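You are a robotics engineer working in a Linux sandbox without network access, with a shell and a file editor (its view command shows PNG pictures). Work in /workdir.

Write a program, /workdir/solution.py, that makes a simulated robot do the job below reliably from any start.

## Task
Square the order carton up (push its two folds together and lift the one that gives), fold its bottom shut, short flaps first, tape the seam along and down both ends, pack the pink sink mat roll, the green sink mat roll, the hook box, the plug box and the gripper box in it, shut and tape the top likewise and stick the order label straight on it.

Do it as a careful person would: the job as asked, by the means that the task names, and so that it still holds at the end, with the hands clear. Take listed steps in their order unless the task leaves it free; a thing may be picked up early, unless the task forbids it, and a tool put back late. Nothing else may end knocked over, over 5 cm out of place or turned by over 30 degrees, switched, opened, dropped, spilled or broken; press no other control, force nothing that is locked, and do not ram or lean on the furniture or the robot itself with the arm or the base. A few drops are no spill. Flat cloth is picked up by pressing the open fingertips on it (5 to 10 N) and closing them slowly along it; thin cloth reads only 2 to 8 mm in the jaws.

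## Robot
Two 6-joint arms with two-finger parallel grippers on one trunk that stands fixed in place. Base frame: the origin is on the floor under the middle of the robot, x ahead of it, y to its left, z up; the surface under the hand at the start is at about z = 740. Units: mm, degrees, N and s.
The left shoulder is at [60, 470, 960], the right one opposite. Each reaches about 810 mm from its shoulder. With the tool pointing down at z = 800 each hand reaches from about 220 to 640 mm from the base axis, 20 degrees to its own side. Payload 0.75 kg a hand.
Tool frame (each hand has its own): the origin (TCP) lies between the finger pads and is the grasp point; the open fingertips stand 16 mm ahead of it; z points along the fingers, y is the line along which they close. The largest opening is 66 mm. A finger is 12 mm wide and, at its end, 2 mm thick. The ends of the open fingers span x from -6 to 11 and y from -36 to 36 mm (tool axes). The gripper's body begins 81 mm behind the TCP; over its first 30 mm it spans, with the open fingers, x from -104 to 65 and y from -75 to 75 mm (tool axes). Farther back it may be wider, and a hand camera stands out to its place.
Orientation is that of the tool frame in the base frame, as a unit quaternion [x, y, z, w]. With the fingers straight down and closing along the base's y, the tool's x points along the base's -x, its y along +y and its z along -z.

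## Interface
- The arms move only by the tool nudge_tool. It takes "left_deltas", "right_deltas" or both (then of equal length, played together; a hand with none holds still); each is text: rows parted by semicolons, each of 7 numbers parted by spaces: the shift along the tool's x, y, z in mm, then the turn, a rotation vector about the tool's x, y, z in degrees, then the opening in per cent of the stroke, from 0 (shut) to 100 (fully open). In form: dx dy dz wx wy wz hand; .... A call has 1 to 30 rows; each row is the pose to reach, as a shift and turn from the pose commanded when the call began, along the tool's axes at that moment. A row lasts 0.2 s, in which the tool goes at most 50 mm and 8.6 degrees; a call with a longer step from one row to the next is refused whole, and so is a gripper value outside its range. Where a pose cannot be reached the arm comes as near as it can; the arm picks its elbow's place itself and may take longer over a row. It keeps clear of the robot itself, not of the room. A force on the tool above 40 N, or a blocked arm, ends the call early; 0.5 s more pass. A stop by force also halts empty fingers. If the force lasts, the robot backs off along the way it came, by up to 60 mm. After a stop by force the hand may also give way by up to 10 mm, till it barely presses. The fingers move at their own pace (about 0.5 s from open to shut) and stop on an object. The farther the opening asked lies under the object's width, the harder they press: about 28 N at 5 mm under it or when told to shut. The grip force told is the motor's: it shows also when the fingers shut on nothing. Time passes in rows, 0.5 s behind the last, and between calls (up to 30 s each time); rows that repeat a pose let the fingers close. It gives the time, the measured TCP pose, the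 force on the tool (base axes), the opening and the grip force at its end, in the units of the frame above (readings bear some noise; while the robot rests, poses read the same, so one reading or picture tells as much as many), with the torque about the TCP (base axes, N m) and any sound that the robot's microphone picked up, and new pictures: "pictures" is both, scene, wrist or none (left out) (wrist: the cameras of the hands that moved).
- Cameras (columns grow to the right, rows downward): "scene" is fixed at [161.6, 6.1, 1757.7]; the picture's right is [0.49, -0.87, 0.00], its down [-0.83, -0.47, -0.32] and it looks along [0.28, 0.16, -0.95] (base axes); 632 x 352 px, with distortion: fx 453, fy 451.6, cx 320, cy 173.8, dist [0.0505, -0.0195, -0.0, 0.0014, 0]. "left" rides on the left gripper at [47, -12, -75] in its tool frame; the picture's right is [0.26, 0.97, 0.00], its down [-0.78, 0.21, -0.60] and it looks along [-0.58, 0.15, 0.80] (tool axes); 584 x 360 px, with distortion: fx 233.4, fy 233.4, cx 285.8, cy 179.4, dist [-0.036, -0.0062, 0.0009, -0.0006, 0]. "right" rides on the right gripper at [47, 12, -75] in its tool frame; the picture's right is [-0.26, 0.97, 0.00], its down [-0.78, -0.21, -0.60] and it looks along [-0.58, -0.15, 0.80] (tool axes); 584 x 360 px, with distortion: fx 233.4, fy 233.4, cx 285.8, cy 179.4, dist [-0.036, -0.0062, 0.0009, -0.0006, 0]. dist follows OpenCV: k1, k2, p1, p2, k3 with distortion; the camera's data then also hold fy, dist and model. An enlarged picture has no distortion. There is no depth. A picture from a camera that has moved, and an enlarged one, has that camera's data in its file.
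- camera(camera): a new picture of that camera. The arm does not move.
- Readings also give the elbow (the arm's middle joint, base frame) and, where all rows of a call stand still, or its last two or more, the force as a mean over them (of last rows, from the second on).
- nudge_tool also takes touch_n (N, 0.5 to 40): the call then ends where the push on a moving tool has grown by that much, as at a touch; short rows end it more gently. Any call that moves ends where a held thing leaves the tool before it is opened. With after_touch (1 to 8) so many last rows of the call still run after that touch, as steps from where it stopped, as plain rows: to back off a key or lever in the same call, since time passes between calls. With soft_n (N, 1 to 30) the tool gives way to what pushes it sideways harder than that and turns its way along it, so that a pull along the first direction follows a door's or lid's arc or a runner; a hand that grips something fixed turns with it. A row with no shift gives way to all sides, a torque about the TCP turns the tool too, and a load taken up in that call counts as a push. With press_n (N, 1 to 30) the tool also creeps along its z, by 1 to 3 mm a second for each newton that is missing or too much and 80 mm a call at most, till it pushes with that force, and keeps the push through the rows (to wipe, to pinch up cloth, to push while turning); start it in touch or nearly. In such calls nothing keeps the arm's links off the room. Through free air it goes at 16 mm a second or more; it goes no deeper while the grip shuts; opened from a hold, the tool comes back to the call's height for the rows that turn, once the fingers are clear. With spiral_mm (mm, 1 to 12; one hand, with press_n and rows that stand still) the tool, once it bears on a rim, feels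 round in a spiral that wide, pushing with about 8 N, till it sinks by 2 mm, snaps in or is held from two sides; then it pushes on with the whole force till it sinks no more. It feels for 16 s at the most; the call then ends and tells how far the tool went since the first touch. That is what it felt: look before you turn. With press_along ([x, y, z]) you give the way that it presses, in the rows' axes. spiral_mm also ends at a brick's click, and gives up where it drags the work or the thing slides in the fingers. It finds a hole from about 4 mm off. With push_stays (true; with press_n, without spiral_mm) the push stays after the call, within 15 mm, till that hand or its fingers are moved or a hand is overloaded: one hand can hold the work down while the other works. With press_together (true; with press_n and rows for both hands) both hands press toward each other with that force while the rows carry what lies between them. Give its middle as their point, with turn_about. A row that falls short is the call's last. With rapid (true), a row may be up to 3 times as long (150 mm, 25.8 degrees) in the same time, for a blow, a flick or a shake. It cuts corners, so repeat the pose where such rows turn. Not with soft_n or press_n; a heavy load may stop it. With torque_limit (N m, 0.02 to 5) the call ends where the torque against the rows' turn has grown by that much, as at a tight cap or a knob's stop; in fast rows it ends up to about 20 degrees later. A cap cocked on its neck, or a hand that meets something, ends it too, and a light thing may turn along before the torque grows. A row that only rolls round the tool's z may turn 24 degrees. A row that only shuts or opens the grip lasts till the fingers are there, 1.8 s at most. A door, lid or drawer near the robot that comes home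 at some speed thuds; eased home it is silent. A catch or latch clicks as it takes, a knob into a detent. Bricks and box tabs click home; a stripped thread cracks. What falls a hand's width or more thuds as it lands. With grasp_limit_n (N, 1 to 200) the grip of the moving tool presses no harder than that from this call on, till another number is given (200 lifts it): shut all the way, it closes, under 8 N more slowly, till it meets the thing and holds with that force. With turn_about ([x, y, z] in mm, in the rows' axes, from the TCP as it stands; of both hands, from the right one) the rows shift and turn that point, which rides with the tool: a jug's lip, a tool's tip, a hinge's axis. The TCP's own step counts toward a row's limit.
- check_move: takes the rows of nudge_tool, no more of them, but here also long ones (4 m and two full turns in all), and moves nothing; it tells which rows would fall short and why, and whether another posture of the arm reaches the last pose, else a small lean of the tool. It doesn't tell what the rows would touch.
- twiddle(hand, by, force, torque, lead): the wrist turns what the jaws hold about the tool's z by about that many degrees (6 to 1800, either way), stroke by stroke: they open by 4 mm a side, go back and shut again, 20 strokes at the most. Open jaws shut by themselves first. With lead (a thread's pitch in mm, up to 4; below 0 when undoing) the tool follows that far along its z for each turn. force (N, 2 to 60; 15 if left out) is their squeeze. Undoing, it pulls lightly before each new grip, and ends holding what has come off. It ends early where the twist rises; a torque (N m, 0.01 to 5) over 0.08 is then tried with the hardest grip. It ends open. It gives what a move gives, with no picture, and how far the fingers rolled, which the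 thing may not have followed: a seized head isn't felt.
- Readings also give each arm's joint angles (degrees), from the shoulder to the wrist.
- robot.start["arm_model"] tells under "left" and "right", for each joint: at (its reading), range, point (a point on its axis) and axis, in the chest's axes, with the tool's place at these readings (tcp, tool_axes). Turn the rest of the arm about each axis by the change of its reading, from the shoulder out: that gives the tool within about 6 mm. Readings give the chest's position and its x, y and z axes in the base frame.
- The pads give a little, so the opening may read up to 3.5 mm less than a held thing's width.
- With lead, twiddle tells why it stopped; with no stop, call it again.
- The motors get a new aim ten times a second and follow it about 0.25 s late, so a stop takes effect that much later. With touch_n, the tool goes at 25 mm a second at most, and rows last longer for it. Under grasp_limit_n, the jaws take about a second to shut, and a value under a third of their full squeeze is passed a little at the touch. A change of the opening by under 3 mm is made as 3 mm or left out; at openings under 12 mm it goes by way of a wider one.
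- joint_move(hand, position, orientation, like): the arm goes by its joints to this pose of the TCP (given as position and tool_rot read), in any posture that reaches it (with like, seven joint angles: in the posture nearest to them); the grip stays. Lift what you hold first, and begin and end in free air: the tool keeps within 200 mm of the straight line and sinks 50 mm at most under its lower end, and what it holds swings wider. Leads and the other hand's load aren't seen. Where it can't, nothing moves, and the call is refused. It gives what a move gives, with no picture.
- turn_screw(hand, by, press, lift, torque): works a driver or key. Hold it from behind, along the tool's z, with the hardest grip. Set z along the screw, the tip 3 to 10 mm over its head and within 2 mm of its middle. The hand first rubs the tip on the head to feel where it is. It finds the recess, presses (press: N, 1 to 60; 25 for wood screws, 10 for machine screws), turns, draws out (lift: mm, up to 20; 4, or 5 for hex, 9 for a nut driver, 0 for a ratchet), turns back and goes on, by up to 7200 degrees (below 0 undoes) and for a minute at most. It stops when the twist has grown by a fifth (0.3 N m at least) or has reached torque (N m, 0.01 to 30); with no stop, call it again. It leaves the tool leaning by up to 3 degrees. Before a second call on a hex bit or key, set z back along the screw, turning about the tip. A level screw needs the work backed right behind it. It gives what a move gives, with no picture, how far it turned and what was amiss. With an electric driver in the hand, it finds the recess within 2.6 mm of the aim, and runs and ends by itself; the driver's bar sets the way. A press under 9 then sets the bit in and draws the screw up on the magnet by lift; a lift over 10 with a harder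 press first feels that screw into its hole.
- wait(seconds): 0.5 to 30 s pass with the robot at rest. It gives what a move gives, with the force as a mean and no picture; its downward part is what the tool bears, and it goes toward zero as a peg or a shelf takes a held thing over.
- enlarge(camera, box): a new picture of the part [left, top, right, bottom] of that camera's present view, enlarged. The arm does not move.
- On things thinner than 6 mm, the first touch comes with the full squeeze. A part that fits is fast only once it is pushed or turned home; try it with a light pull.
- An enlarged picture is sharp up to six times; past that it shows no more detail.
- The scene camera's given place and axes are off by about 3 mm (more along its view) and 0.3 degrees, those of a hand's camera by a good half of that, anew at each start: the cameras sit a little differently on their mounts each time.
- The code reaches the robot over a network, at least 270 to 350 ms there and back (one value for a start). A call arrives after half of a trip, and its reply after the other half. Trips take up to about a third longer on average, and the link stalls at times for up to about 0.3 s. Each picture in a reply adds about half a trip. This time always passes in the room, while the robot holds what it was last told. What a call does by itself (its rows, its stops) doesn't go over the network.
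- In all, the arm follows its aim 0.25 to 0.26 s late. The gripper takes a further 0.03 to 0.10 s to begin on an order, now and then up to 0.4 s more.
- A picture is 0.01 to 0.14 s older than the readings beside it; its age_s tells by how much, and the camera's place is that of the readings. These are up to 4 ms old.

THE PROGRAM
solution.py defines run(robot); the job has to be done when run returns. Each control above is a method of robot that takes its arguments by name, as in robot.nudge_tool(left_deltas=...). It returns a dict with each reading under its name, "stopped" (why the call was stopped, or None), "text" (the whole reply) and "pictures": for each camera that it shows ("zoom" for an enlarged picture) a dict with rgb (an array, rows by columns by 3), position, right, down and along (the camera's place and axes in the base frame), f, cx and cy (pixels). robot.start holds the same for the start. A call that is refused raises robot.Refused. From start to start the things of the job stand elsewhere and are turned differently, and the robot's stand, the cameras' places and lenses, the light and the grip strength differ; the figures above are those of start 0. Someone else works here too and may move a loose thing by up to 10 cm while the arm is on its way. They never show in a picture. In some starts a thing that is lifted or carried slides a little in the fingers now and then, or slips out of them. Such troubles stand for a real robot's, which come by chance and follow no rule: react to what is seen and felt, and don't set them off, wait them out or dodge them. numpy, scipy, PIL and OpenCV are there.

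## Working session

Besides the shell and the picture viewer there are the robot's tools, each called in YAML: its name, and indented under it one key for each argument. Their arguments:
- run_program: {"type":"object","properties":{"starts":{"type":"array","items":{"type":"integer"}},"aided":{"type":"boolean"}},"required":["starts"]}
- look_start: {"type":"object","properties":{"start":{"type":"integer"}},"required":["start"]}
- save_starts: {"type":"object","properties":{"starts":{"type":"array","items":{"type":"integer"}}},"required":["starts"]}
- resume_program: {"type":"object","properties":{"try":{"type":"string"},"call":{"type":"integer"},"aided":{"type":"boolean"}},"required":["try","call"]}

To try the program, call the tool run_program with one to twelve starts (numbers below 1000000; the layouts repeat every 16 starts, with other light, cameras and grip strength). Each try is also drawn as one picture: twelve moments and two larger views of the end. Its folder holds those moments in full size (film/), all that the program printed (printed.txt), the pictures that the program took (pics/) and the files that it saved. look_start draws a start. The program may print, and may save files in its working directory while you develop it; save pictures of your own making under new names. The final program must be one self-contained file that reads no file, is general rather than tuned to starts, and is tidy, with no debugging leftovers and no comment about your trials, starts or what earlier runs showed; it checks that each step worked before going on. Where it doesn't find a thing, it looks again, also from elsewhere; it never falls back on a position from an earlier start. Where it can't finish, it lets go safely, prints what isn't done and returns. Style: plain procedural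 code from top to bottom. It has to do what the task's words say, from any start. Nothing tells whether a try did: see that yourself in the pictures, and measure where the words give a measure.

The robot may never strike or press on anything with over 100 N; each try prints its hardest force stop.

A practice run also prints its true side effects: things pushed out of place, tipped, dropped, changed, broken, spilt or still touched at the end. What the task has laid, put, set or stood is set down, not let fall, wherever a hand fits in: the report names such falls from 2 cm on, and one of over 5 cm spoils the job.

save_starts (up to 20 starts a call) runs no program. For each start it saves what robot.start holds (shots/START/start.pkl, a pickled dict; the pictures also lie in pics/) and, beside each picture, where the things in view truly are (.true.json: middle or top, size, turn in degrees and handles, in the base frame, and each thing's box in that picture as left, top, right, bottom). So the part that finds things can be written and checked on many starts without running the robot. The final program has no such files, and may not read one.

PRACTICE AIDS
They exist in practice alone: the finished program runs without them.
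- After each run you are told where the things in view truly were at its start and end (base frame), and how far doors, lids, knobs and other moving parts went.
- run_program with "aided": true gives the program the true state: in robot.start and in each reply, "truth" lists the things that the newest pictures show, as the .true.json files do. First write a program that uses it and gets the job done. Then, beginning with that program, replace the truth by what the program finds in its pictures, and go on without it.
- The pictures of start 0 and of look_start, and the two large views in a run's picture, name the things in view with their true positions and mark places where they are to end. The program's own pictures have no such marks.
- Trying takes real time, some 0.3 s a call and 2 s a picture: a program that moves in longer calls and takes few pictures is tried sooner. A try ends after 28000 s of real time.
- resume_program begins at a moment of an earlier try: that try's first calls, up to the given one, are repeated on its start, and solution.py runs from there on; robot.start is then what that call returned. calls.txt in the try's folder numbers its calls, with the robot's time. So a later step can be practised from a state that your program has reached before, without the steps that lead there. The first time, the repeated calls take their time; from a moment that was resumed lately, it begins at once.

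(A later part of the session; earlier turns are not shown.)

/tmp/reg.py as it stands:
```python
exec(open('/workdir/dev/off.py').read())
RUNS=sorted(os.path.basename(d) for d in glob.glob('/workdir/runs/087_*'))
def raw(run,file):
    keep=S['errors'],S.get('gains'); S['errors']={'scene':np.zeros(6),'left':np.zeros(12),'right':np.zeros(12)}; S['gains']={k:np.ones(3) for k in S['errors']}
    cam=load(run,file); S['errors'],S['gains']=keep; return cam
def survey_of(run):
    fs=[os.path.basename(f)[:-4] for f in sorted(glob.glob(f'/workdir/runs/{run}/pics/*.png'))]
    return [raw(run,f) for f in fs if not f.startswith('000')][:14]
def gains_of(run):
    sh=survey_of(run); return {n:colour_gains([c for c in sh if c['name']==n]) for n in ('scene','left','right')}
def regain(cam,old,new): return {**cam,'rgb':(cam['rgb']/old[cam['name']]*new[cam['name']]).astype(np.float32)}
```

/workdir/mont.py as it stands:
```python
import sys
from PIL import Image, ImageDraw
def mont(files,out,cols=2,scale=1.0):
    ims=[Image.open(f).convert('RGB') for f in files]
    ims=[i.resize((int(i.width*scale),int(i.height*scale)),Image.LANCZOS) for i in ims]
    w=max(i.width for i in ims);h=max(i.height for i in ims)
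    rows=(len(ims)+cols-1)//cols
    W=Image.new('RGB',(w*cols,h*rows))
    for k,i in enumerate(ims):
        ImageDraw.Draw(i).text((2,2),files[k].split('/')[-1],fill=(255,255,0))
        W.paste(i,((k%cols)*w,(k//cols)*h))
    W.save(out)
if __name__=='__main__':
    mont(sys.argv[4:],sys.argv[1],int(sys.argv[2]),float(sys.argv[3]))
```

```bash
cd /workdir; cat dev/tape.py
```

```text
# ---------------------------------------------------------------- taping

# The gun's axes: from the handle to the roller, from the roller to the blade, and up as it lies.
HELD = turn(Y, -10) @ np.diag([-1.0, 1, -1])
GUN_GRIP, GUN_MASS = A(-195, 33, -11), A(-120, 45, 0)
ROLLER = -HELD @ GUN_GRIP


def gun_in_hand(seat):
    """The gun's roller and axes in the tool frame; `seat` is how far it has slid, swivelled and pried the jaws."""
    turned = turn(Z, seat[4]) @ turn(Y, seat[3])
    return seat[:3] + turned @ ROLLER, turned @ HELD


def gun_pose(roller, axes, *opening):
    R = axes @ (turn(Y, S['seat'][3]) @ HELD).T
    return (A(roller) - R @ gun_in_hand(S['seat'])[0], R, *opening)


def roller():
    p, R = pose('right')
    return p + R @ gun_in_hand(S['seat'])[0]


def gun_parts(centre, axes):
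    """The rounded handle as two blocks, and the tape on its roll, on its way to the roller and on the roller."""
    return ([solid(centre + axes @ GUN_HANDLE, axes, 126, *size) for size in ((22, 24), (16, 30))]
            + drum(centre + axes @ (GUN_HUB * A(1, 1, 0)), axes, 108, 48)
            + [solid(centre + axes @ A(-34, 39, 0), axes @ turn(Z, -62), 100, 1, 48)] + drum(centre, axes, 25, 48))


def gun_solids(seat, p, R):
    offset, held = gun_in_hand(seat)
    return gun_parts(p + R @ offset, R @ held)


def gun_tint(rgb):
    return tinted(29, 11, 0.58)(rgb) | THINGS['tape gun'][0](rgb)


def holds_gun():
    return 17 < width('right') < 50


def see_grasp():
    """Measure with the hand's own camera how the gun sits in the fingers; it shifts there a little at every push."""
    require(holds_gun(), 'the tape gun slipped from the fingers')
    p, R = pose('right')
    cams = [{**view('right'), 'hiding': []}]
    fits = [fit(lambda x: (gun_solids(x, p, R)[:2], cams), S['grasp'] + A(0, 0, out, swivel, 0), (12, 2, 15, 10, 6),
                tinted(3, 13, 0.3, bright=0.06), spans=(40, 25, 15, 8, 4)[first:], spacing=2)
            for out, swivel, first in ((0, 0, 3), (0, 0, 0), (30, 0, 0), (0, -20, 0), (0, 20, 0))]
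    grasp, found = max(fits, key=lambda f: share(f[1]) - norm(f[0] - S['grasp']) / 300)
    S['grasp known'] = share(found) > 0.45 and width('right') < 30
    if S['grasp known']:
        S['grasp'] = grasp
    S['seat'] = S['grasp'] + S['gun offset']
    T('note', 'grasp', f1(grasp), i0(found[0]), GUN(cams))


def follow_carton(cams):
    """Take up the shut carton's new place, if these pictures clearly show it elsewhere."""
    known, rest = S['carton'][:3], S['carton'][3:]
    fits = [fit(lambda x: (standing(*x, *rest), cams), known + A(dx, 0, 0), (12, 8, 3), CARDBOARD,
                spans=(40, 25, 15, 8, 4), spacing=8) for dx in (0, -40)]
    seen, found = max(fits, key=lambda f: share(f[1]))
    if share(found) > 0.5 and norm(seen - known) > 7:
        T('note', 'carton slid', f1(seen - known), i0(found))
        S['carton'], S['panels'] = np.r_[seen, rest], standing(*seen, *rest)


def see_gun():
    """Measure the grasp and, with the other cameras, how far the gun is off it and whether the carton has slid."""
    see_grasp()
    p, R = pose('right')
    shots = view('scene', (roller() + p) / 2, 150), view('left')
    if norm(roller() - on_seam(100, 0, 0)) < 100:
        follow_carton([{**cam, 'hiding': cam['hiding'] + gun_solids(S['seat'], p, R)} for cam in shots])
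    cams = [{**cam, 'hiding': cam['hiding'] + S['panels']} for cam in shots]
    offset, found = fit(lambda x: (gun_solids(S['grasp'] + x, p, R), cams), S['gun offset'], (3, 2, 3, 1, 2),
                        gun_tint, spans=(25, 15, 8, 4), spacing=5)
    T('note', 'offset', f1(offset), i0(found), GUN(cams))
    if share(found) > 0.25:
        S['gun offset'] = np.clip(offset, *np.outer((-1, 1), (10, 8, 10, 3, 4)))
    S['seat'] = S['grasp'] + S['gun offset']


def gun_rolled(place, angle, *opening):
    """The gun rolled up from its place by this angle, with its nose on the table."""
    roller = A(*place[:2], 0) - turn(Z, place[2]) @ GUN_HUB - angle / 2 * X
    roller[2] = TABLE + 12 * sin(angle) + 29 * cos(angle)
    yaw = np.interp(angle, (10, 82), (wrap(place[2] - 60) + 60, -20))
    held = gun_pose(roller, turn(Z, yaw) @ turn(A(cos(25), sin(25), 0), angle), *opening)
    return up(held, max(0, TABLE + 17 - held[0][2]))


def gun_upright(lean, e=X):
    t = np.cross(Z, e)
    return turn(t, -lean) @ np.column_stack([-Z, e, -t])


GUN_AWAY = A(480, -260, 920), gun_upright(10)
GUN_ROLL = (8, 20, 35, 50, 66, 82)


def roll_gun(place, angles):
    """Roll the gun up or down about its nose, since it would swivel in the fingers if carried flat."""
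    for angle in angles:
        weight = -4.5 * Z * min(1, 0.6 + angle / 150) * (angle > 0)
        S['loads']['right']['gun'] = weight, HELD @ (GUN_MASS - GUN_GRIP) * min(1, angle / 62)
        if holds_gun():
            go('right', gun_rolled(place, angle), step=10, deg=4, give=0)
            T('gun roll', angle, hands='right')


def release_gun():
    S['loads']['right'].clear()
    grip('right', 90)
    go('right', up(at('right'), 130), step=15, give=0)


# The ways in which the gun can rest, by its roll about its length: how far its nose points up, how high its handle
# lies, how far to the handle's left the edge is over which it is tipped towards lying flat, and by what angle.
GUN_RESTS = {0: (0, 29, 0, 0), 90: (6, 20, 29, -40), -90: (20, 36, -29, 40), 180: (0, 28, -81, 80)}


def see_rest():
    """How the gun rests, and the place (x, y, yaw) of its handle's middle, from all views together."""
    def model(place, rest):
        pitch, high = GUN_RESTS[rest][:2]
        axes = turn(Z, place[2]) @ turn(Y, -pitch) @ turn(X, rest)
        centre = A(*place[:2], TABLE + high) - axes @ GUN_HANDLE
        parts, plate = gun_parts(centre, axes), solid(centre + axes @ A(-85, 35, -27.5), axes, 170, 70, 3)
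        return parts[:8], [{**cam, 'hiding': cam['hiding'] + S['panels'] + parts[8:] + [plate]} for cam in cams]

    park('right')
    cams, guesses = list(views('right')), []
    if sum(search('tape gun', cam) is not None for cam in cams) > 1:
        T('note', 'rests', 'flat', LIES())
        return 0, None
    for guess in (guess for cam in cams for guess in candidates('gun handle', cam)[:2]):
        if all(norm(guess - other) > 15 for other in guesses):
            guesses.append(guess)
    fits = [(rest, *fit(lambda x: model(x, rest), guess + A(0, 0, more), (15, 15, 15), gun_tint,
                        spans=(30, 15, 8, 4, 3), spacing=8))
            for guess in guesses for more in (0, 180) for rest in GUN_RESTS]
    T('note', 'rests', [(r, i0(x), round(float(share(f)), 2), int(f[:, 0].sum())) for r, x, f in sorted(fits, key=lambda f: -share(f[2]))[:1]], LIES())
    return max((f for f in fits if share(f[2]) > 0.5), key=lambda f: f[2][:, 0].sum(), default=(0, None))[:2]


def tip_gun(rest, place):
    """Take the handle from above and tip the gun over an edge; draw it home first if it points that way round."""
    def held(place, angle, flip):
        axes = turn(Z, place[2])
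        pivot, rolled = A(*place[:2], TABLE) + edge * axes[:, 1], axes @ turn(X, angle)
        return pivot + rolled @ A(-10, -edge, high + 5), rolled @ frame(A(sin(5), 0, -cos(5)), flip * X)

    _, high, edge, angle = GUN_RESTS[rest]
    home = S['gun home']
    beside = turn(Z, home[2]) @ (GUN_HANDLE - GUN_HUB - (20 + 0.8 * edge) * Y)
    goal = A(*(home + beside)[:2], home[2]) if abs(wrap(home[2] - place[2])) < 60 else place
    ways = [[held(place, 0, flip)] + [held(goal, a, flip) for a in np.linspace(0, angle, 5)] for flip in (-1, 1)]
    way = min(ways, key=lambda way: max(strain('right', *w) for w in way))
    require(max(shortfall('right', *w) for w in way) < 15, 'the tape gun has fallen out of reach')
    go('right', *swing('right', up((*way[0], 100), 90)), step=40, fix=1)
    go('right', up(way[0], 30), step=15, fix=1)
    go('right', way[0], step=10, give=0)
    grip('right', 0)
    T('handle', hands='right')
    if holds_gun():
        go('right', *way[1:], step=8, deg=3, give=0)
    grip('right', 90)
    go('right', back(at('right'), 60), up(back(at('right'), 60), 90), step=12, give=0)


def lay_gun_flat():
    """Turn the gun back onto its side plate if it has come down on an edge or on its hub."""
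    for _ in range(4):
        rest, place = see_rest()
        if rest == 0:
            return
        tip_gun(rest, place)
    park('right')


def grasp_gun():
    """Close the fingers on the handle of the lying gun; gives the gun's place."""
    S['grasp'], S['gun offset'], S['seat'] = np.zeros((3, 5))
    for _ in range(3):
        place = hover('tape gun', 'right', lambda place, rise: up(gun_rolled(place, 0, 90), rise + 10))
        go('right', gun_rolled(place, 0), step=10, fix=1)
        grip('right', 0)
        T('gun')
        if holds_gun():
            return place
        release_gun()
        park('right')
    raise Trouble('the tape gun was missed')


def sits_well():
    along, _, out, swivel, _ = S['grasp']
    return S['grasp known'] and along > -32 and abs(out) < 13 and abs(swivel - 6) < 13


def take_gun():
    """Lift the gun, anew if it slips or does not sit well, and bring it above the far wall."""
    for last in (False, False, False, True):
        place = grasp_gun()
        if S['gun drift'] is not None:
            S['gun home'], S['gun drift'] = place + S['gun drift'], None
        roll_gun(place, GUN_ROLL)
        if holds_gun():
            go('right', up(gun_rolled(place, GUN_ROLL[-1]), 70), gun_pose(*GUN_AWAY), step=20, deg=5)
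        T('gun up')
        if not holds_gun():
            leave_gun()
            continue
        see_gun()
        if sits_well() or last:
            break
        put_gun_back()
    S['shift'] = np.zeros(3)
    see_grasp()
    go('right', gun_at(152, -160, 30, 16), gun_at(152, 0, 30, 16), step=20, fix=1)
    see_gun()


def put_gun_back():
    """Lay the gun down where it was taken from, and slide it there if it has ended elsewhere."""
    home = S['gun home']
    go('right', gun_pose(*GUN_AWAY), up(gun_rolled(home, GUN_ROLL[-1]), 70), step=20, deg=5)
    if holds_gun():
        see_grasp()
        go('right', up(gun_rolled(home, GUN_ROLL[-1]), 20), step=20, deg=5, fix=1)
        roll_gun(home, (*GUN_ROLL[::-1], 0))
    T('gun down')
    for last in (False, False, True):
        release_gun()
        place = recognise('tape gun', view('right'), home)
        if place is None:
            lay_gun_flat()
            place = find('tape gun', 'right')
        S['gun drift'] = A(*(home - place)[:2], wrap(home[2] - place[2]))
        T('note', 'drift', f1(S['gun drift']))
        if norm(S['gun drift'] * A(1, 1, 1.5)) < 20 or last:
            break
        grasp_gun()
        go('right', gun_rolled(home, 0), step=8, deg=3, give=10, fix=1)
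    park('right')


def leave_gun():
    """Put the gun back from wherever it is held; if it has slipped out, see that it lies flat."""
    if 'gun' not in S['loads']['right']:
        return
    bear('right')
    if holds_gun():
        go('right', up(at('right'), max(0, hinge_height() + 40 - roller()[2])), step=10, give=0)
        put_gun_back()
    else:
        release_gun()
        lay_gun_flat()


def on_seam(x, y, z):
    """A point given from the middle of the shut carton's upper side."""
    C, e, t = place()
    return C + x * e + y * t + (z + 6) * Z


def gun_at(x, y, z, lean):
    """The pose with the roller at this point. At the wall the gun is set a little askew, against its swivelling."""
    for skew in range(5 if z < 0 else 0, -13, -1):
        p, R = gun_pose(on_seam(x, y, z), gun_upright(lean, turn(Z, skew) @ place()[1]))
        if arm('right', p, R)[0][1] < 63 and reach('right', p, R) < 565:
            break
    return p, R


def roll(x, y, z, lean, press=(0, 0, 0), step=6):
    """Take the roller to a point, pressing so that this force comes back; what it is off by shifts the next aim."""
    require(holds_gun(), 'the tape gun slipped from the fingers')
    bear('right', press, ROLLER)
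    p, R = gun_at(x, y, z, lean)
    go('right', (p + S['shift'], R), step=step, deg=4, give=0)
    error = on_seam(x, y, z) - roller()
    S['shift'] = limited(S['shift'] + error, 20)
    if norm(press):
        facing = unit(press)
        S['shift'] += (np.clip(-error[2], -8, 8) * facing[2] - S['shift'] @ facing) * facing
    T('roll', x, z, round(norm(press)), i0(-error @ turn(Z, S['carton'][2])), i0(S['shift']), TWIST(), *RL(), hands='right')
    return norm(error)


def rips():
    """How often tape was heard to come off the roll since last asked."""
    count = S['heard'].count('rip')
    S['heard'].clear()
    return count


def face_wall(y, z):
    """Bring the roller before the far wall at this height; take the gun anew if it no longer sits well."""
    for last in (False, True):
        if roller()[2] > on_seam(0, 0, 0)[2]:
            go('right', gun_at(154, 0, 0, 12), step=12)
        roll(147, y, z, 7, step=10)
        see_gun()
        if sits_well() or last:
            break
        go('right', gun_at(154, 0, 0, 12), gun_at(152, 0, 30, 16), gun_at(152, -160, 30, 16), step=15)
        put_gun_back()
        take_gun()


def tape_wall():
    """Push the roller against the far wall at three heights, deeper and deeper till tape is heard to come off.

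    On the upright carton the lowest push stays above the end of the bottom's strip.
    """
    for z in (-44 if S['upright'] else -50, -28, -11):
        for depth, y in ((15, -3), (20, -7), (23, 2), (26, -3)):
            face_wall(y, z)
            for x in (145, 141):
                roll(x, y, z, 7)
            rips()
            roll(136 - depth, y, z, 7, 3.5 * place()[1], step=30)
            roll(145, y, z, 7, step=10)
            see_grasp()
            if rips():
                break


def tape_seam(stops):
    """Roll along the seam from stop to stop; go over a stretch again where no tape came off."""
    for start, x in zip(stops, stops[1:]):
        for y in (0, 0, 7, -7):
            rips()
            if roll(x, y, 14, 2, press=6.5 * Z, step=8) < 22 and rips():
                break
            roll(x, y, 28, 2)
            roll(start, y, 26, 2)
            see_gun()
            roll(start, y, 22, 2)
            roll(start, y, 14, 2, press=6.5 * Z)
        else:
            raise Trouble('the tape does not take on the seam')


def press_down(flat, newtons):
    """Hold the carton down with the left hand's fingertips."""
    go('left', up(flat, 30), step=15, fix=1)
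    go('left', up(flat, 4), step=10, give=0)
    bear('left', newtons * Z, 16 * Z)
    go('left', flat, step=10, give=0)


def rock_off():
    """Rock the left hand's fingertips along the seam before lifting them, as their edge may bite into the board."""
    p, R = at('left')
    rocked = min((tip(p + 16 * R[:, 2], turn(place()[2], angle) @ R) for angle in (25, -25)),
                 key=lambda w: strain('left', *w) + strain('left', *up(w, 100)))
    bear('left')
    go('left', rocked, deg=5, give=0)
    go('left', up(rocked, 60), step=15, give=0)


def tape_half():
    """Roll the tape up the far wall and along the seam past its middle, and tear it off."""
    _, e, _ = place()
    tape_wall()
    for x, z in ((143, 12), (128, 23)):
        roll(x, 0, z, 5)
    see_gun()
    for x, z in ((114, 23), (102, 21)):
        roll(x, 0, z, 2)
    roll(101, 0, 14, 2, press=7 * Z)
    tape_seam((101, 72))
    bear('left')
    go('left', up(at('left'), 5), step=5, give=0)
    go('left', shifted(at('left'), A(-10, 10, 30, 0, 0, 0)), step=15)
    press_down(tip(on_seam(10, 64, 0), turn(e, -45) @ frame(-Z, -e), 0), 10)
    T('hold')
    tape_seam((72, 38, 5, -28))
    for x, y, z in ((-32, 0, 45), (-45, -15, 130)):
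        roll(x, y, z, 8, step=10)
    rock_off()
    park('left')


def tape_shows(cam, spots):
    """At each (x, z) on the seam: how much redder it is there than to either side; glare counts too."""
    across = np.r_[-44:-31, -15:16, 32:45]
    colours = sample(cam['rgb'], project(cam, [[on_seam(x, y, z) for y in across] for x, z in spots]))
    board = np.median(np.hstack([colours[:, :13], colours[:, -13:]]), 1)
    more = (np.median(colours[:, 13:-13], 1) - board) / board[:, :1]
    return np.maximum(more[:, 0] - more[:, 1], more.min(1) / 2)


def taped(depth):
    """Whether tape shows on the seam's near half, and whether on its far half and this far down the far wall."""
    look([90] * 4)
    cam = view('scene', on_seam(0, 0, 0), 150)
    near, far = (tape_shows(cam, [(end * x, 0) for x in range(10, 111, 20)]) for end in (-1, 1))
    stand = on_seam(207, -76, 33), turn(Z, S['carton'][2]) @ frame(A(0.46, 0.53, -0.71), A(0.87, -0.4, 0.27)), 100
    go('right', *swing('right', up(stand, 70)), stand, step=40, hold=1)
    cam = view('right')
    go('right', up(stand, 70))
    park('right')
    error, _ = fit(lambda x: (S['panels'], [moved(cam, x, cam['position'])]), np.zeros(6), (3, 3, 3, 1, 1, 1),
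                   CARDBOARD, spans=(20, 10, 5, 3), spacing=6)
    cam = moved(cam, error, cam['position'])
    WALL(cam, on_seam(LENGTH / 2 + BOARD, 0, 0), place()[2])
    wall = tape_shows(cam, [(LENGTH / 2 + BOARD, z) for z in np.arange(-depth, -10, 0.7)])
    wall = np.convolve(wall, np.ones(3) / 3, 'valid')
    T('note', 'tape', i0(100 * near), i0(100 * far), i0(100 * wall[::6]), round(wall.min() / np.median(wall), 2))
    return near.min() > 0.04, far.min() > 0.04 and wall.min() > max(0.04, 0.6 * np.median(wall))


def turn_carton(goal):
    """Turn the shut carton to this yaw, stroke by stroke, with two opposite corners between the open fingers."""
    def home(yaw):
        return A(*spot()[:2], hinge_height() + 6) + (0 if S['upright'] else 24 * abs(sin(yaw))) * X - 10 * X

    def stroke(corner):
        """How far the left hand can take this corner round."""
        bearing = wrap(yaw + np.degrees(np.arctan2(corner[1] * WIDTH, corner[0] * LENGTH)))
        return round(np.clip(goal - yaw, 28 - bearing, 145 - bearing)) * (28 <= bearing <= 160), bearing

    def cage(more, off=0, high=0):
        M, centre, out = turn(Z, yaw + more), home(yaw + more) + (start - home(yaw)) * (1 - more / by), {}
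        for h, side in SIDE.items():
            outward, way = side * M @ unit(corner), unit(A(0.25, -0.35 * side, -0.9))
            point = centre + side * M @ (corner * A(LENGTH / 2 + BOARD, WIDTH / 2 + BOARD, 0)) + (off - 13) * outward
            out[h] = tip(point + 33 * way + high * Z, frame(way, outward), 100)
        return out

    def carry(*cages, **how):
        move(**{h: [c[h] for c in cages] for h in HANDS}, **how)

    slack = 3
    for tolerance in (4, 4, 4, 4, 6, 8, 10):
        start, yaw = on_seam(0, 0, 0), S['carton'][2]
        if abs(goal - yaw) < tolerance:
            S['carton'][2] = wrap(yaw, 180)
            return place()
        corner = max(A([1, 1, 0], [-1, 1, 0], [-1, -1, 0], [1, -1, 0]), key=lambda c: (abs(stroke(c)[0]), stroke(c)[1]))
        by = stroke(corner)[0]
        move(step=45, **{h: swing(h, w) for h, w in cage(0, 41, 72).items()})
        carry(cage(0, 41), step=20, fix=1)
        carry(cage(0), step=8, give=0)
        T('caged', pic=True)
        angles = np.linspace(0, by + slack * np.sign(by), abs(by) // 8 + 2)[1:]
        carry(*map(cage, angles), cage(by), step=10, deg=4, give=0)
        T('spun', pic=True)
        carry(cage(by, 41), cage(by, 41, 72), step=15, give=0)
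        park(*HANDS)
        S['carton'][:3] = *(home(yaw + by) + 10 * X)[:2], yaw + by
        look([90] * 4)
        slack = np.clip(slack + 0.7 * (yaw + by - S['carton'][2]) * np.sign(by), 0, 14)
    raise Trouble('the carton does not turn')


def tape():
    """Tape the seam and both ends in two overlapping strips; the left hand is holding the flaps down."""
    for depth in (52, 52, 52, 52, 34, 34, 34, 34):
        try:
            take_gun()
            tape_half()
        except Trouble:
            leave_gun()
            park('right')
            continue
        put_gun_back()
        near, far = taped(depth)
        if near and far:
            turn_carton(0)
            return
        _, e, _ = turn_carton(165 if far else -15)
        flat = tip(on_seam(15, 0, 0), frame(sin(30) * e - cos(30) * Z, -e), 100)
        go('left', *swing('left', up(flat, 60)), step=45)
        press_down(flat, 15)
    raise Trouble('the tape does not cover the seam and both ends')
```

```bash
cd /workdir; cd runs/109_start120/pics; python3 /workdir/mont.py /tmp/m120.png 4 0.6 894_right.png 897_right.png 898_zoom.png 899_left.png 920_right.png 935_right.png 938_zoom.png 941_right.png 944_right.png 947_right.png 950_right.png 953_right.png 956_zoom.png 959_right.png 962_right.png 963_zoom.png 966_right.png 980_zoom.png 998_zoom.png 1008_right.png; sed -n 880,965p ../calls.txt | cut -c1-140
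```

```text
880 1497.1 s nudge_tool
881 1497.4 s camera
882 1498.8 s nudge_tool
883 1501.4 s nudge_tool
884 1501.7 s camera
885 1502.9 s nudge_tool
886 1506.6 s nudge_tool
887 1507.0 s camera
888 1508.2 s nudge_tool
889 1511.9 s nudge_tool
890 1512.3 s camera
891 1513.5 s nudge_tool
892 1514.8 s nudge_tool
893 1515.2 s camera
894 1516.5 s nudge_tool
895 1517.6 s nudge_tool
896 1520.3 s enlarge
897 1521.6 s nudge_tool
898 1522.8 s nudge_tool
899 1523.2 s camera
900 1524.5 s nudge_tool
901 1527.6 s nudge_tool
902 1528.0 s camera
903 1529.4 s enlarge
904 1530.7 s nudge_tool
905 1532.6 s nudge_tool
906 1532.9 s camera
907 1534.2 s nudge_tool
908 1536.5 s nudge_tool
909 1536.8 s camera
910 1539.1 s nudge_tool
911 1539.4 s camera
912 1541.6 s nudge_tool
913 1542.0 s camera
914 1543.2 s nudge_tool
915 1545.0 s nudge_tool
916 1546.7 s nudge_tool
917 1549.4 s nudge_tool
918 1550.5 s nudge_tool
919 1551.6 s nudge_tool
920 1552.0 s enlarge
921 1553.3 s nudge_tool
922 1554.4 s nudge_tool
923 1554.7 s camera
924 1556.0 s nudge_tool
925 1558.5 s nudge_tool
926 1558.9 s camera
927 1561.7 s nudge_tool
928 1562.1 s camera
929 1564.2 s nudge_tool
930 1564.6 s camera
931 1565.9 s nudge_tool
932 1567.5 s nudge_tool
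933 1569.3 s nudge_tool
934 1572.0 s nudge_tool
935 1573.0 s nudge_tool
936 1574.2 s nudge_tool
937 1574.6 s enlarge
938 1576.0 s nudge_tool
939 1577.1 s nudge_tool
940 1577.5 s camera
941 1578.8 s nudge_tool
942 1581.4 s nudge_tool
943 1581.7 s camera
944 1584.0 s nudge_tool
945 1584.4 s camera
946 1586.6 s nudge_tool
947 1586.9 s camera
948 1588.2 s nudge_tool
949 1589.7 s nudge_tool
950 1591.3 s nudge_tool
951 1594.0 s nudge_tool
952 1595.1 s nudge_tool
953 1596.8 s nudge_tool
954 1598.2 s nudge_tool
955 1600.1 s nudge_tool
956 1601.1 s nudge_tool
957 1602.9 s nudge_tool
958 1604.3 s nudge_tool
959 1606.2 s nudge_tool
960 1607.4 s nudge_tool
961 1608.5 s nudge_tool
```

View /tmp/m120.png

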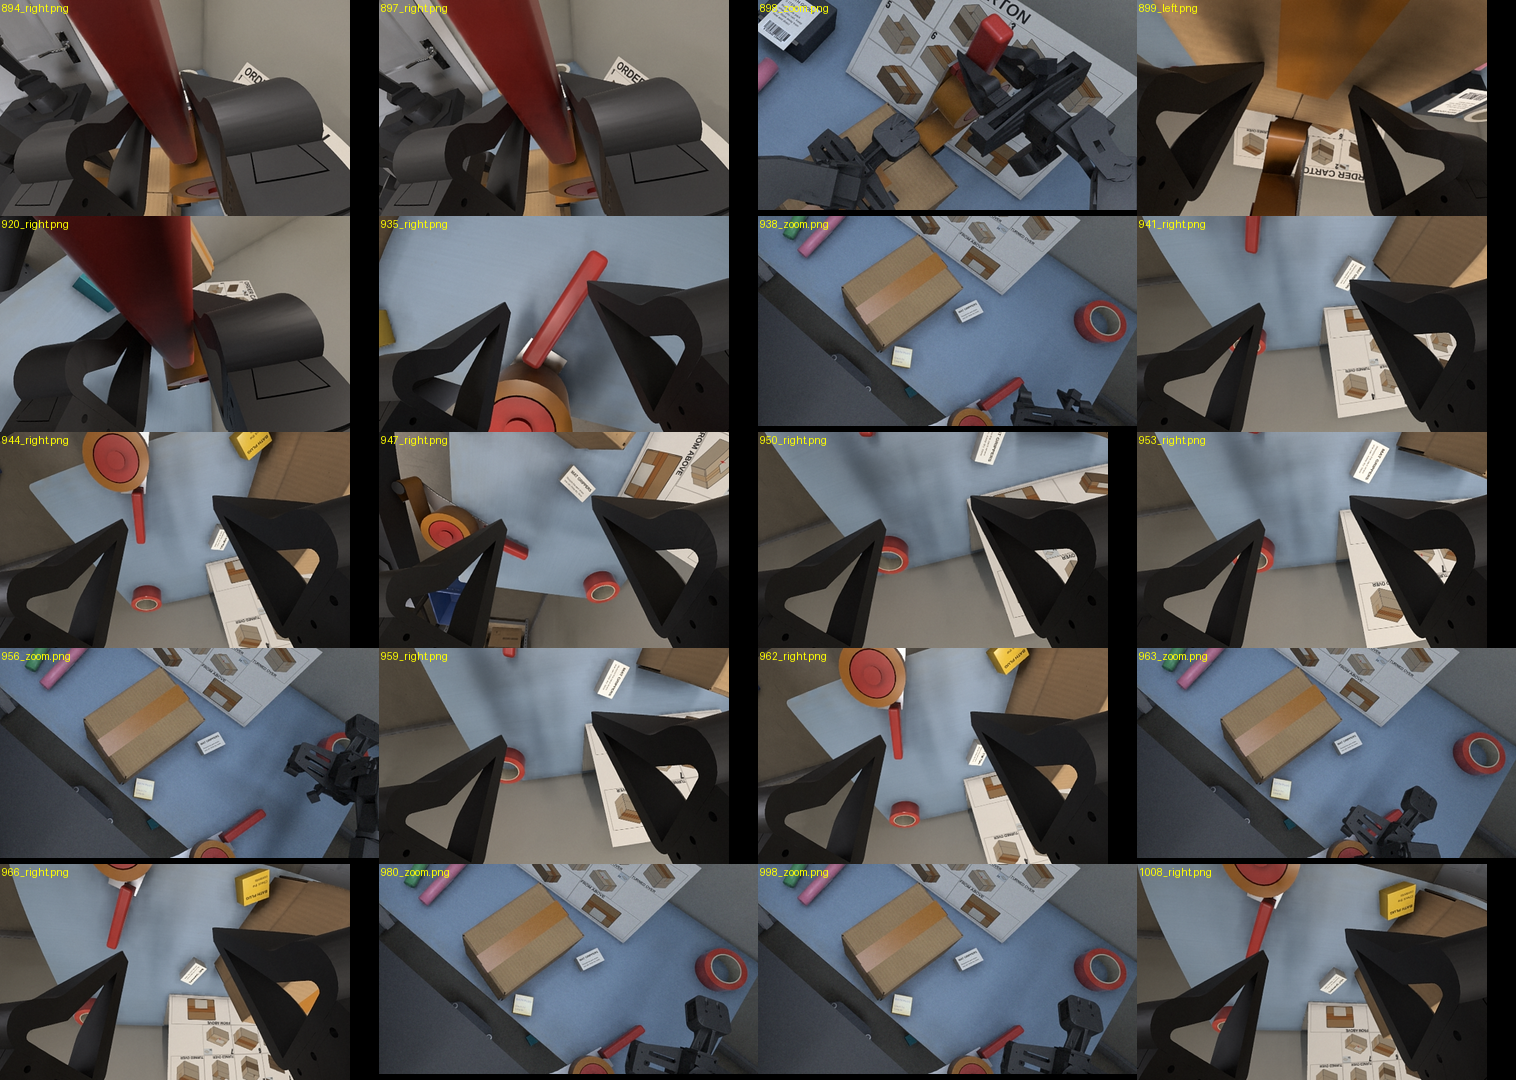

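```bash
cd /workdir; ls runs/109_start120; ls runs/109_start120/pics | grep png | sort -V | tr '\n' ' ' | fold -w 200; cat runs/109_start120/pics/920_right.json; echo; cat runs/109_start120/pics/935_right.json; echo; cat /tmp/re_.py | head -60; sed -n 835,882p runs/109_start120/calls.txt | tr '\n' ';'
```

```text
calls.txt
film
film.png
pics
printed.txt
solution.py
000_left.png 000_right.png 000_scene.png 004_zoom.png 008_left.png 011_left.png 014_left.png 016_left.png 020_left.png 023_left.png 030_right.png 033_right.png 036_right.png 038_right.png 042_right.pn
g 045_right.png 049_zoom.png 050_scene.png 051_zoom.png 062_zoom.png 098_zoom.png 099_zoom.png 117_zoom.png 135_zoom.png 160_zoom.png 168_zoom.png 190_zoom.png 191_zoom.png 192_zoom.png 197_right.png 
199_right.png 210_right.png 211_zoom.png 212_left.png 213_right.png 216_right.png 217_zoom.png 218_left.png 221_right.png 222_zoom.png 223_left.png 229_right.png 231_right.png 232_zoom.png 233_left.pn
g 238_right.png 240_right.png 241_zoom.png 242_left.png 248_right.png 250_right.png 251_zoom.png 252_left.png 257_right.png 259_right.png 260_zoom.png 261_left.png 266_right.png 268_right.png 269_zoom
.png 270_left.png 274_right.png 287_right.png 290_zoom.png 291_zoom.png 294_right.png 297_right.png 309_right.png 310_zoom.png 311_left.png 312_right.png 315_right.png 316_zoom.png 317_left.png 320_ri
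ght.png 321_zoom.png 322_left.png 328_right.png 330_right.png 331_zoom.png 332_left.png 337_right.png 339_right.png 340_zoom.png 341_left.png 344_right.png 357_right.png 360_zoom.png 361_zoom.png 364_
right.png 367_right.png 379_right.png 380_zoom.png 381_left.png 382_right.png 385_right.png 386_zoom.png 387_left.png 390_right.png 392_zoom.png 393_left.png 398_right.png 400_right.png 401_zoom.png 4
02_left.png 407_right.png 410_right.png 411_zoom.png 412_left.png 417_right.png 419_right.png 420_zoom.png 421_left.png 425_right.png 437_right.png 440_zoom.png 441_zoom.png 444_right.png 448_right.pn
g 458_right.png 459_zoom.png 460_left.png 462_right.png 474_right.png 477_zoom.png 478_zoom.png 481_right.png 484_right.png 495_right.png 496_zoom.png 498_left.png 499_right.png 502_right.png 503_zoom
.png 504_left.png 507_right.png 508_zoom.png 509_left.png 514_right.png 517_right.png 518_zoom.png 519_left.png 541_right.png 553_right.png 557_zoom.png 558_zoom.png 561_right.png 573_zoom.png 583_zoo
m.png 589_zoom.png 590_zoom.png 593_right.png 596_right.png 608_right.png 609_zoom.png 610_left.png 611_right.png 614_right.png 615_zoom.png 616_left.png 619_right.png 620_zoom.png 621_left.png 626_ri
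ght.png 628_right.png 629_zoom.png 630_left.png 635_right.png 637_right.png 638_zoom.png 639_left.png 644_right.png 646_right.png 647_zoom.png 648_left.png 654_right.png 656_right.png 657_zoom.png 658
_left.png 663_right.png 665_right.png 666_zoom.png 667_left.png 672_right.png 674_right.png 675_zoom.png 676_left.png 679_right.png 691_right.png 695_zoom.png 696_zoom.png 698_right.png 701_right.png 
711_right.png 712_zoom.png 713_left.png 714_right.png 717_right.png 718_zoom.png 719_left.png 722_right.png 723_zoom.png 724_left.png 729_right.png 731_right.png 732_zoom.png 733_left.png 739_right.pn
g 741_right.png 742_zoom.png 743_left.png 748_right.png 750_right.png 751_zoom.png 752_left.png 757_right.png 760_right.png 761_zoom.png 762_left.png 784_right.png 795_right.png 798_zoom.png 799_zoom.
png 802_right.png 815_zoom.png 825_zoom.png 834_zoom.png 841_zoom.png 842_zoom.png 845_right.png 847_right.png 857_right.png 858_zoom.png 859_left.png 860_right.png 863_right.png 864_zoom.png 865_left
.png 868_right.png 869_zoom.png 870_left.png 875_right.png 877_right.png 878_zoom.png 879_left.png 884_right.png 886_right.png 887_zoom.png 888_left.png 894_right.png 897_right.png 898_zoom.png 899_le
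ft.png 920_right.png 935_right.png 938_zoom.png 941_right.png 944_right.png 947_right.png 950_right.png 953_right.png 956_zoom.png 959_right.png 962_right.png 963_zoom.png 966_right.png 969_right.png 
971_right.png 973_right.png 980_zoom.png 984_right.png 987_right.png 989_right.png 991_right.png 998_zoom.png 1001_right.png 1004_right.png 1006_right.png 1008_right.png {"position": [324.6, -455.1, 989.5], "right": [0.5967, 0.0839, 0.7981], "down": [0.541, -0.7766, -0.3229], "along": [0.5927, 0.6244, -0.5088], "f": 233.4, "cx": 285.8, "cy": 179.4, "fy": 233.4, "dist": [-0.036, -0.0062, 0.0009, -0.0006, 0], "model": "radial", "age_s": 0.016}
{"position": [384.7, -367.5, 917.9], "right": [0.2258, -0.9723, -0.0611], "down": [-0.9652, -0.2317, 0.1213], "along": [-0.1321, 0.0315, -0.9908], "f": 233.4, "cx": 285.8, "cy": 179.4, "fy": 233.4, "dist": [-0.036, -0.0062, 0.0009, -0.0006, 0], "model": "radial", "age_s": 0.026}
exec(open('/tmp/reg.py').read())
def restate(run):
    f=f'/tmp/S_{run}.pkl'
    if os.path.exists(f): S.update(pickle.load(open(f,'rb'))); return
    shots=survey_of(run)
    S['gains']={n:colour_gains([c for c in shots if c['name']==n]) for n in ('scene','left','right')}
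    shots=[balanced(c) for c in shots]
    errors=lambda x:{'scene': x[3:9], 'left': x[9:21], 'right': x[21:]}
    model=lambda x:(lying(*x[:3], FLAT), [righted(cam, errors(x)) for cam in shots])
    spread = np.r_[15, 15, 4, 4, 4, 6, [0.3] * 3, 2 * ([1] * 3 + [2.5] * 3 + [2] * 3 + [0.17] * 3)]
    patches = [patch for cam in shots for patch in blobs(cam, CARDBOARD, TABLE + 8)]
    patches.sort(key=lambda patch: norm(patch[1] - A(LENGTH + WIDTH, 2 * (FLAP + LONG_HINGE))))
    for centre,_,yaw in patches[:5]:
        x,found=fit(model,np.r_[centre, wrap(yaw + 90, 180), np.zeros(30)],spread,CARDBOARD,spans=(45, 35, 25, 15, 8, 4, 3, 3))
        if (found[:, 0] >= 0.5 * found[:, 1] - 5).all(): break
    S['errors']=errors(x); S['upright']=False
    pickle.dump({k:S[k] for k in ('errors','gains','upright')},open(f,'wb'))
835 1402.2 s camera;836 1404.4 s nudge_tool;837 1406.5 s nudge_tool;838 1406.8 s camera;839 1407.5 s enlarge;840 1408.0 s camera;841 1410.1 s nudge_tool;842 1411.8 s nudge_tool;843 1412.9 s nudge_tool;844 1414.6 s nudge_tool;845 1415.7 s nudge_tool;846 1417.2 s nudge_tool;847 1419.6 s nudge_tool;848 1420.8 s nudge_tool;849 1422.2 s nudge_tool;850 1423.3 s nudge_tool;851 1425.2 s nudge_tool;852 1427.1 s nudge_tool;853 1429.0 s nudge_tool;854 1431.2 s nudge_tool;855 1434.0 s nudge_tool;856 1435.8 s nudge_tool;857 1437.5 s nudge_tool;858 1438.7 s nudge_tool;859 1442.5 s nudge_tool;860 1449.4 s nudge_tool;861 1449.7 s camera;862 1451.8 s nudge_tool;863 1453.0 s nudge_tool;864 1454.9 s nudge_tool;865 1456.8 s nudge_tool;866 1458.4 s nudge_tool;867 1460.2 s nudge_tool;868 1462.1 s nudge_tool;869 1469.2 s nudge_tool;870 1476.4 s nudge_tool;871 1477.5 s nudge_tool;872 1479.0 s nudge_tool;873 1484.6 s nudge_tool;874 1485.6 s nudge_tool;875 1485.9 s camera;876 1488.0 s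 nudge_tool;877 1489.7 s nudge_tool;878 1490.0 s enlarge;879 1491.3 s nudge_tool;880 1497.1 s nudge_tool;881 1497.4 s camera;882 1498.8 s nudge_tool;
```

```bash
cd /workdir; cat dev/core.py; cat dev/final.py
```

```text
import contextlib
import re

import cv2
import numpy as np
from scipy.spatial.transform import Rotation

X, Y, Z = np.eye(3)
HANDS = ('left', 'right')
SIDE = {'left': 1, 'right': -1}
S = {}  # the robot, its latest reply, what each hand was told and what is known of the carton


class Trouble(Exception):
    """A step did not work."""


def require(condition, trouble):
    if not condition:
        raise Trouble(trouble)


# ---------------------------------------------------------------- geometry

def A(*v):
    return np.array(v[0] if len(v) == 1 else v, float)


def norm(v):
    return float(np.linalg.norm(v))


def unit(v):
    return A(v) / norm(v)


def sin(deg):
    return np.sin(np.radians(deg))


def cos(deg):
    return np.cos(np.radians(deg))


def spin(vector):
    return Rotation.from_rotvec(np.radians(vector)).as_matrix()


def turn(axis, deg):
    return spin(unit(axis) * deg)


def rotvec(R):
    return np.degrees(Rotation.from_matrix(R).as_rotvec())


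def frame(z, x):
    """Tool axes with the fingers along z and the camera side towards x."""
    z = unit(z)
    x = unit(A(x) - (A(x) @ z) * z)
    return np.column_stack([x, np.cross(z, x), z])


def between(a, b, t):
    return a[0] + (b[0] - a[0]) * t, a[1] @ spin(rotvec(a[1].T @ b[1]) * t)


def apart(a, b):
    """Shift and turn from pose b to pose a, in base axes."""
    return np.r_[a[0] - b[0], rotvec(a[1] @ b[1].T)]


def shifted(p, d):
    return p[0] + d[:3], spin(d[3:]) @ p[1]


def wrap(deg, period=360):
    return (deg + period / 2) % period - period / 2


def limited(v, most):
    return v * min(1, most / max(norm(v), 1e-9))


# ---------------------------------------------------------------- the arms

# Degrees of sag per metre of lever (elbow, wrist, TCP) and of friction, for each joint.
SAG = A([[0, 0, 0], [3.0, -1.0, 1.0], [0, 3.7, 0.2], [0, 0, 1.5], [0, 0, 2.0], [0, 0, 0]])
SAG_AT_REST = A(0, -0.7, 0.6, 0, 0, 0)
FRICTION = A(0.27, 0.58, 0.52, 0.28, 0.19, 0.37)
YIELD = A(1.1, 0.24, 0.33, 0.75, 1.5, 5.0)  # degrees per N m
MOST_LEAD = 57  # an arm that trails its command by much more counts as blocked
UPPER_ARM, FOREARM, WRIST = 305.9, 300.0, 199.7


def reach(hand, p, R):
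    """How far the wrist stands from the shoulder."""
    return norm(p - WRIST * R[:, 2] - S['shoulder'][hand])


def arm(hand, p, R):
    """Joint angles, joint axes and points on these axes for a tool pose."""
    shoulder, wrist = S['shoulder'][hand], p - WRIST * R[:, 2]
    v = wrist - shoulder
    d = min(norm(v), UPPER_ARM + FOREARM - 1)
    waist = np.arctan2(v[1], v[0])
    out, side = A(np.cos(waist), np.sin(waist), 0), A(-np.sin(waist), np.cos(waist), 0)
    upper = np.arctan2(v @ out, v[2]) - np.arccos((UPPER_ARM ** 2 + d * d - FOREARM ** 2) / (2 * UPPER_ARM * d))
    elbow = shoulder + UPPER_ARM * (np.sin(upper) * out + np.cos(upper) * Z)
    fore = unit(wrist - elbow)
    F = np.column_stack([np.cross(side, fore), side, fore])
    M = F.T @ R
    roll, pitch = np.arctan2(M[1, 2], M[0, 2]), np.arccos(np.clip(M[2, 2], -1, 1))
    q = np.degrees([waist, upper, np.arctan2(fore @ out, fore[2]) - upper, roll, pitch, np.arctan2(M[2, 1], -M[2, 0])])
    axes = A(Z, side, side, fore, F @ A(-np.sin(roll), np.cos(roll), 0), R[:, 2])
    return q, axes, A(shoulder, shoulder, elbow, wrist, wrist, wrist)


def tool_at(hand, q):
    upper = turn(Z, q[0]) @ turn(Y, q[1])
    fore = upper @ turn(Y, q[2])
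    R = fore @ turn(Z, q[3]) @ turn(Y, q[4]) @ turn(Z, q[5])
    return S['shoulder'][hand] + UPPER_ARM * upper[:, 2] + FOREARM * fore[:, 2] + WRIST * R[:, 2], R


def sway(hand, p, R):
    """The tool's shift and turn for one degree of each joint."""
    _, axes, points = arm(hand, p, R)
    return np.vstack([np.radians(np.cross(axes, p - points)).T, axes.T])


def lead(hand, p, R, heading):
    """How far the command has to lie off a pose to make up for sag, friction, joint errors and loads."""
    _, axes, points = arm(hand, p, R)
    levers = A([[np.cross(m - o, Z) @ a for m in (points[2], points[3], p)] for a, o in zip(axes, points)])
    dq = (SAG * levers).sum(1) / 1000 + SAG_AT_REST + FRICTION * heading - S['errors'][hand][:6]
    for push, point in S['loads'][hand].values():
        dq -= YIELD * (np.cross(p + R @ point - points, push) * axes).sum(1) / 1000
    return sway(hand, p, R) @ dq


def reading(hand):
    return A(S['reply'][hand + '_position']), Rotation.from_quat(S['reply'][hand + '_tool_rot']).as_matrix()


def pose(hand):
    """Where the tool truly is."""
    read = reading(hand)
    return shifted(read, sway(hand, *read) @ S['errors'][hand][:6])


def width(hand):
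    return S['reply'][hand + '_gripper_width']


def at(hand, *opening):
    return (*S['aim'][hand], *opening)


def miss(hand):
    return pose(hand)[0] - S['aim'][hand][0]


def begin(robot):
    S.update({'robot': robot, 'reply': robot.start, 'heard': [], 'upright': False, 'gun drift': np.zeros(3)})
    S['shoulder'] = {h: A(robot.start['chest position']) + A(robot.start['arm_model'][h]['point'][1]) for h in HANDS}
    S['errors'] = {'scene': np.zeros(6), 'left': np.zeros(12), 'right': np.zeros(12)}
    S['lens'] = robot.start['pictures']['scene']
    S['aim'] = {h: pose(h) for h in HANDS}
    S['told'] = {h: reading(h) for h in HANDS}
    S['opening'] = {h: 100 for h in HANDS}
    S['loads'] = {h: {} for h in HANDS}
    for key in ('heading', 'trim', 'push'):
        S[key] = {h: np.zeros(6) for h in HANDS}


def reachable(hand, p, R, near):
    """Joint angles for the pose, on from the ones given, that keep clear of the joints' stops."""
    q = near + wrap(arm(hand, p, R)[0] - near)
    return np.clip(q, (-170, -100, 12, -166, 0, -170), (170, 68.5, 174, 166, 123, 170))


def strain(hand, p, R):
    """A measure of how awkward a pose is for the arm."""
    q = arm(hand, p, R)[0]
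    over = A(q[1] - 64, abs(q[3]) - 70, 25 - q[4], abs(q[5]) - 155, reach(hand, p, R) - 580)
    return np.maximum(over, 0).sum() + abs(q[5]) / 40


def shortfall(hand, p, R):
    """How far the arm stays short of a pose."""
    return norm(apart(tool_at(hand, reachable(hand, p, R, np.zeros(6))), (p, R)))


def curve(hand, a, b):
    """The way from pose a to pose b; the wrist rolls the long way round where its stop is in the way."""
    rolls = np.unwrap([arm(hand, *between(a, b, t))[0][5] for t in np.linspace(0, 1, 9)], period=360)
    extra = wrap(rolls[-1]) - rolls[-1]
    return lambda t: (between(a, b, t)[0], between(a, b, t)[1] @ turn(Z, extra * t))


def path_rows(ways, step, deg):
    """Cut the hands' ways into rows; all hands pass their waypoints together."""
    rows = {h: [] for h in ways}
    last, opening = {h: S['aim'][h] for h in ways}, dict(S['opening'])
    for k in range(max(map(len, ways.values()))):
        goal = {h: way[min(k, len(way) - 1)] for h, way in ways.items()}
        curves = {h: curve(h, last[h], goal[h]) for h in ways}
        gaps = [10 * apart(c(0.1), c(0)) for c in curves.values()]
        count = int(max(1, *[np.ceil(max(norm(g[:3]) / step, norm(g[3:]) / deg) - 1e-6) for g in gaps]))
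        for h in ways:
            opening[h] = goal[h][2] if len(goal[h]) > 2 else opening[h]
            rows[h] += [(*curves[h]((i + 1) / count), opening[h]) for i in range(count)]
        last = goal
    return rows


def send(rows, options, restore=True):
    """Send commanded poses, 30 rows a call. Tells why the arms stopped, if they did.

    A stop leaves both arms where they are, so an arm that was only holding on is given its command again.
    """
    fine = {h: [] for h in rows}
    last = {h: S['told'][h] for h in rows}
    for k in range(len(next(iter(rows.values())))):
        gaps = [apart(rows[h][k], last[h]) for h in rows]
        count = int(max(1, *[np.ceil(max(norm(g[:3]) / 48, norm(g[3:]) / 8.4)) for g in gaps]))
        for h in rows:
            fine[h] += [(*between(last[h], rows[h][k], (i + 1) / count), rows[h][k][2]) for i in range(count)]
            last[h] = rows[h][k]
    for first in range(0, len(next(iter(fine.values()))), 30):
        call = dict(options)
        for h in rows:
            p0, R0 = S['told'][h]
            part = fine[h][first:first + 30]
            call[h + '_deltas'] = ';'.join(' '.join('%.3f' % v for v in (*(R0.T @ (p - p0)), *rotvec(R0.T @ R), g))
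                                           for p, R, g in part)
            S['told'][h], S['opening'][h] = part[-1][:2], part[-1][2]
        S['reply'] = S['robot'].nudge_tool(**call)
        S['heard'] += re.findall(r'\b(rip|snap|thud)\b', S['reply']['text'])
        stopped = S['reply']['stopped']
        if stopped:
            holding_on = {h: [(*S['told'][h], S['opening'][h])] for h in HANDS if h not in rows}
            S['told'] = {h: reading(h) for h in HANDS}
            if holding_on and restore:
                send(holding_on, {}, restore=False)
            return stopped
        if 'out of reach' in S['reply']['text']:
            S['told'].update({h: shifted(pose(h), lead(h, *pose(h), S['heading'][h])) for h in rows})
            return 'out of reach'
    return None


def move(step=30, deg=7, hold=0, give=None, fix=0, free=None, options={}, **ways):
    """Take the hands through their waypoints (position, axes[, opening]).

    In free air (give=None) the error left at the end trims the following commands, and is
    corrected up to `fix` times. In touch, at most `give` mm of it are added as a push.
    """
    rows, told = path_rows(ways, step, deg), {h: [] for h in ways}
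    for h in ways:
        if give is None:
            S['push'][h] = np.zeros(6)
        before, joints = arm(h, *pose(h))[0], arm(h, *S['told'][h])[0]
        for p, R, g in rows[h]:
            if reach(h, p, R) > 594:
                print('REACH', h, round(reach(h, p, R)))
            q = arm(h, p, R)[0]
            S['heading'][h] = np.clip(S['heading'][h] + wrap(q - before) / 0.15, -1, 1)
            before = q
            ahead = lead(h, p, R, S['heading'][h]) + S['trim'][h] + S['push'][h]
            joints = reachable(h, *shifted((p, R), ahead * min(1, MOST_LEAD / norm(ahead[:3]))), joints)
            told[h].append((*tool_at(h, joints), g))
        told[h] += told[h][-1:] * hold
        S['aim'][h] = rows[h][-1][:2]
    stopped = send(told, options)
    for h in ways:
        error = apart(S['aim'][h], pose(h))
        if stopped:
            print('STOP', stopped)
            S['aim'][h], S['push'][h], S['trim'][h] = pose(h), np.zeros(6), np.zeros(6)
        elif give is None:
            if norm(error[:3]) > 15:
                print('MISS', h, np.round(error), np.round(force(h)), S['reply']['text'][:200])
            S['trim'][h] = S['trim'][h] + np.r_[limited(error[:3], 8), limited(error[3:], 2)]
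        else:
            if free is not None:
                error[:3] -= (error[:3] @ free) * free
            push = S['push'][h] + error
            S['push'][h] = np.r_[limited(push[:3], give), limited(push[3:], give / 8)]
    off = [h for h in ways if norm(miss(h)) > 2]
    if fix and off and not stopped:
        return move(give=give, fix=fix - 1, free=free, **{h: [at(h)] for h in off})
    return not stopped


def go(hand, *way, **how):
    return move(**{hand: way}, **how)


def swing(hand, goal):
    """Waypoints to a pose along which all joints turn evenly, but the tool does not dip."""
    a, b = arm(hand, *S['aim'][hand])[0], arm(hand, *goal[:2])[0]
    count = int(norm(b - a) // 7) + 2
    way = [(*tool_at(hand, q), *goal[2:]) for q in np.linspace(a, b, count)]
    return [up(w, max(0, z - w[0][2])) for w, z in zip(way, np.linspace(way[0][0][2], way[-1][0][2], count))][1:]


def grip(hand, opening, **options):
    send({hand: [(*S['told'][hand], opening)] * 2}, options)


def bear(hand, push=(0, 0, 0), point=(0, 0, 0)):
    """Have the following moves stand up to this force on the tool."""
    S['loads'][hand]['touch'] = A(push), A(point)


def wait(seconds):
    S['reply'] = S['robot'].wait(seconds=seconds)


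def up(w, dz):
    return (w[0] + dz * Z, *w[1:])


def back(w, d):
    return (w[0] - d * w[1][:, 2], *w[1:])


def tip(point, R, *opening):
    """The pose that has the middle between the fingertips at this point."""
    return (A(point) - 16 * R[:, 2], R, *opening)


# ---------------------------------------------------------------- the job

def seal():
    """Shut the upper end, short flaps first, and tape it."""
    spread()
    shut_short()
    hold_short()
    shut_long()
    tape()


def let_go():
    """Put the tape gun back if it is held, open the fingers and lift both hands clear."""
    S['loads']['left'].clear()
    withdraw('left')
    leave_gun()
    S['loads']['right'].clear()
    withdraw('right')


def run(robot):
    begin(robot)
    steps = [('find the carton', calibrate), ('square the carton up', square_up), ('stand it bottom up', stand_up),
             ('shut and tape the bottom', seal), ('turn the carton over', turn_over), ('pack the goods', pack),
             ('shut and tape the top', seal), ('stick the label on', stick_label)]
    for k, (name, step) in enumerate(steps):
        try:
            step()
        except (Trouble, robot.Refused) as trouble:
            print(f'Stopped, as {trouble}. Not done: ' + '; '.join(left for left, _ in steps[k:]) + '.')
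            with contextlib.suppress(Trouble, robot.Refused):
                let_go()
            return
        print(f'Done: {name}.')
```

```bash
cd /workdir; cd runs/109_start120/pics; python3 /workdir/mont.py /tmp/m120.png 6 0.44 199_right.png 210_right.png 216_right.png 221_right.png 229_right.png 238_right.png 248_right.png 257_right.png 266_right.png 268_right.png 274_right.png 287_right.png 309_right.png 320_right.png 328_right.png 337_right.png 339_right.png 344_right.png 379_right.png 390_right.png 398_right.png 407_right.png 417_right.png 425_right.png 458_right.png 462_right.png 495_right.png 507_right.png 517_right.png 541_right.png 857_right.png 868_right.png 877_right.png 886_right.png 897_right.png 920_right.png
```

```text
(no output)
```

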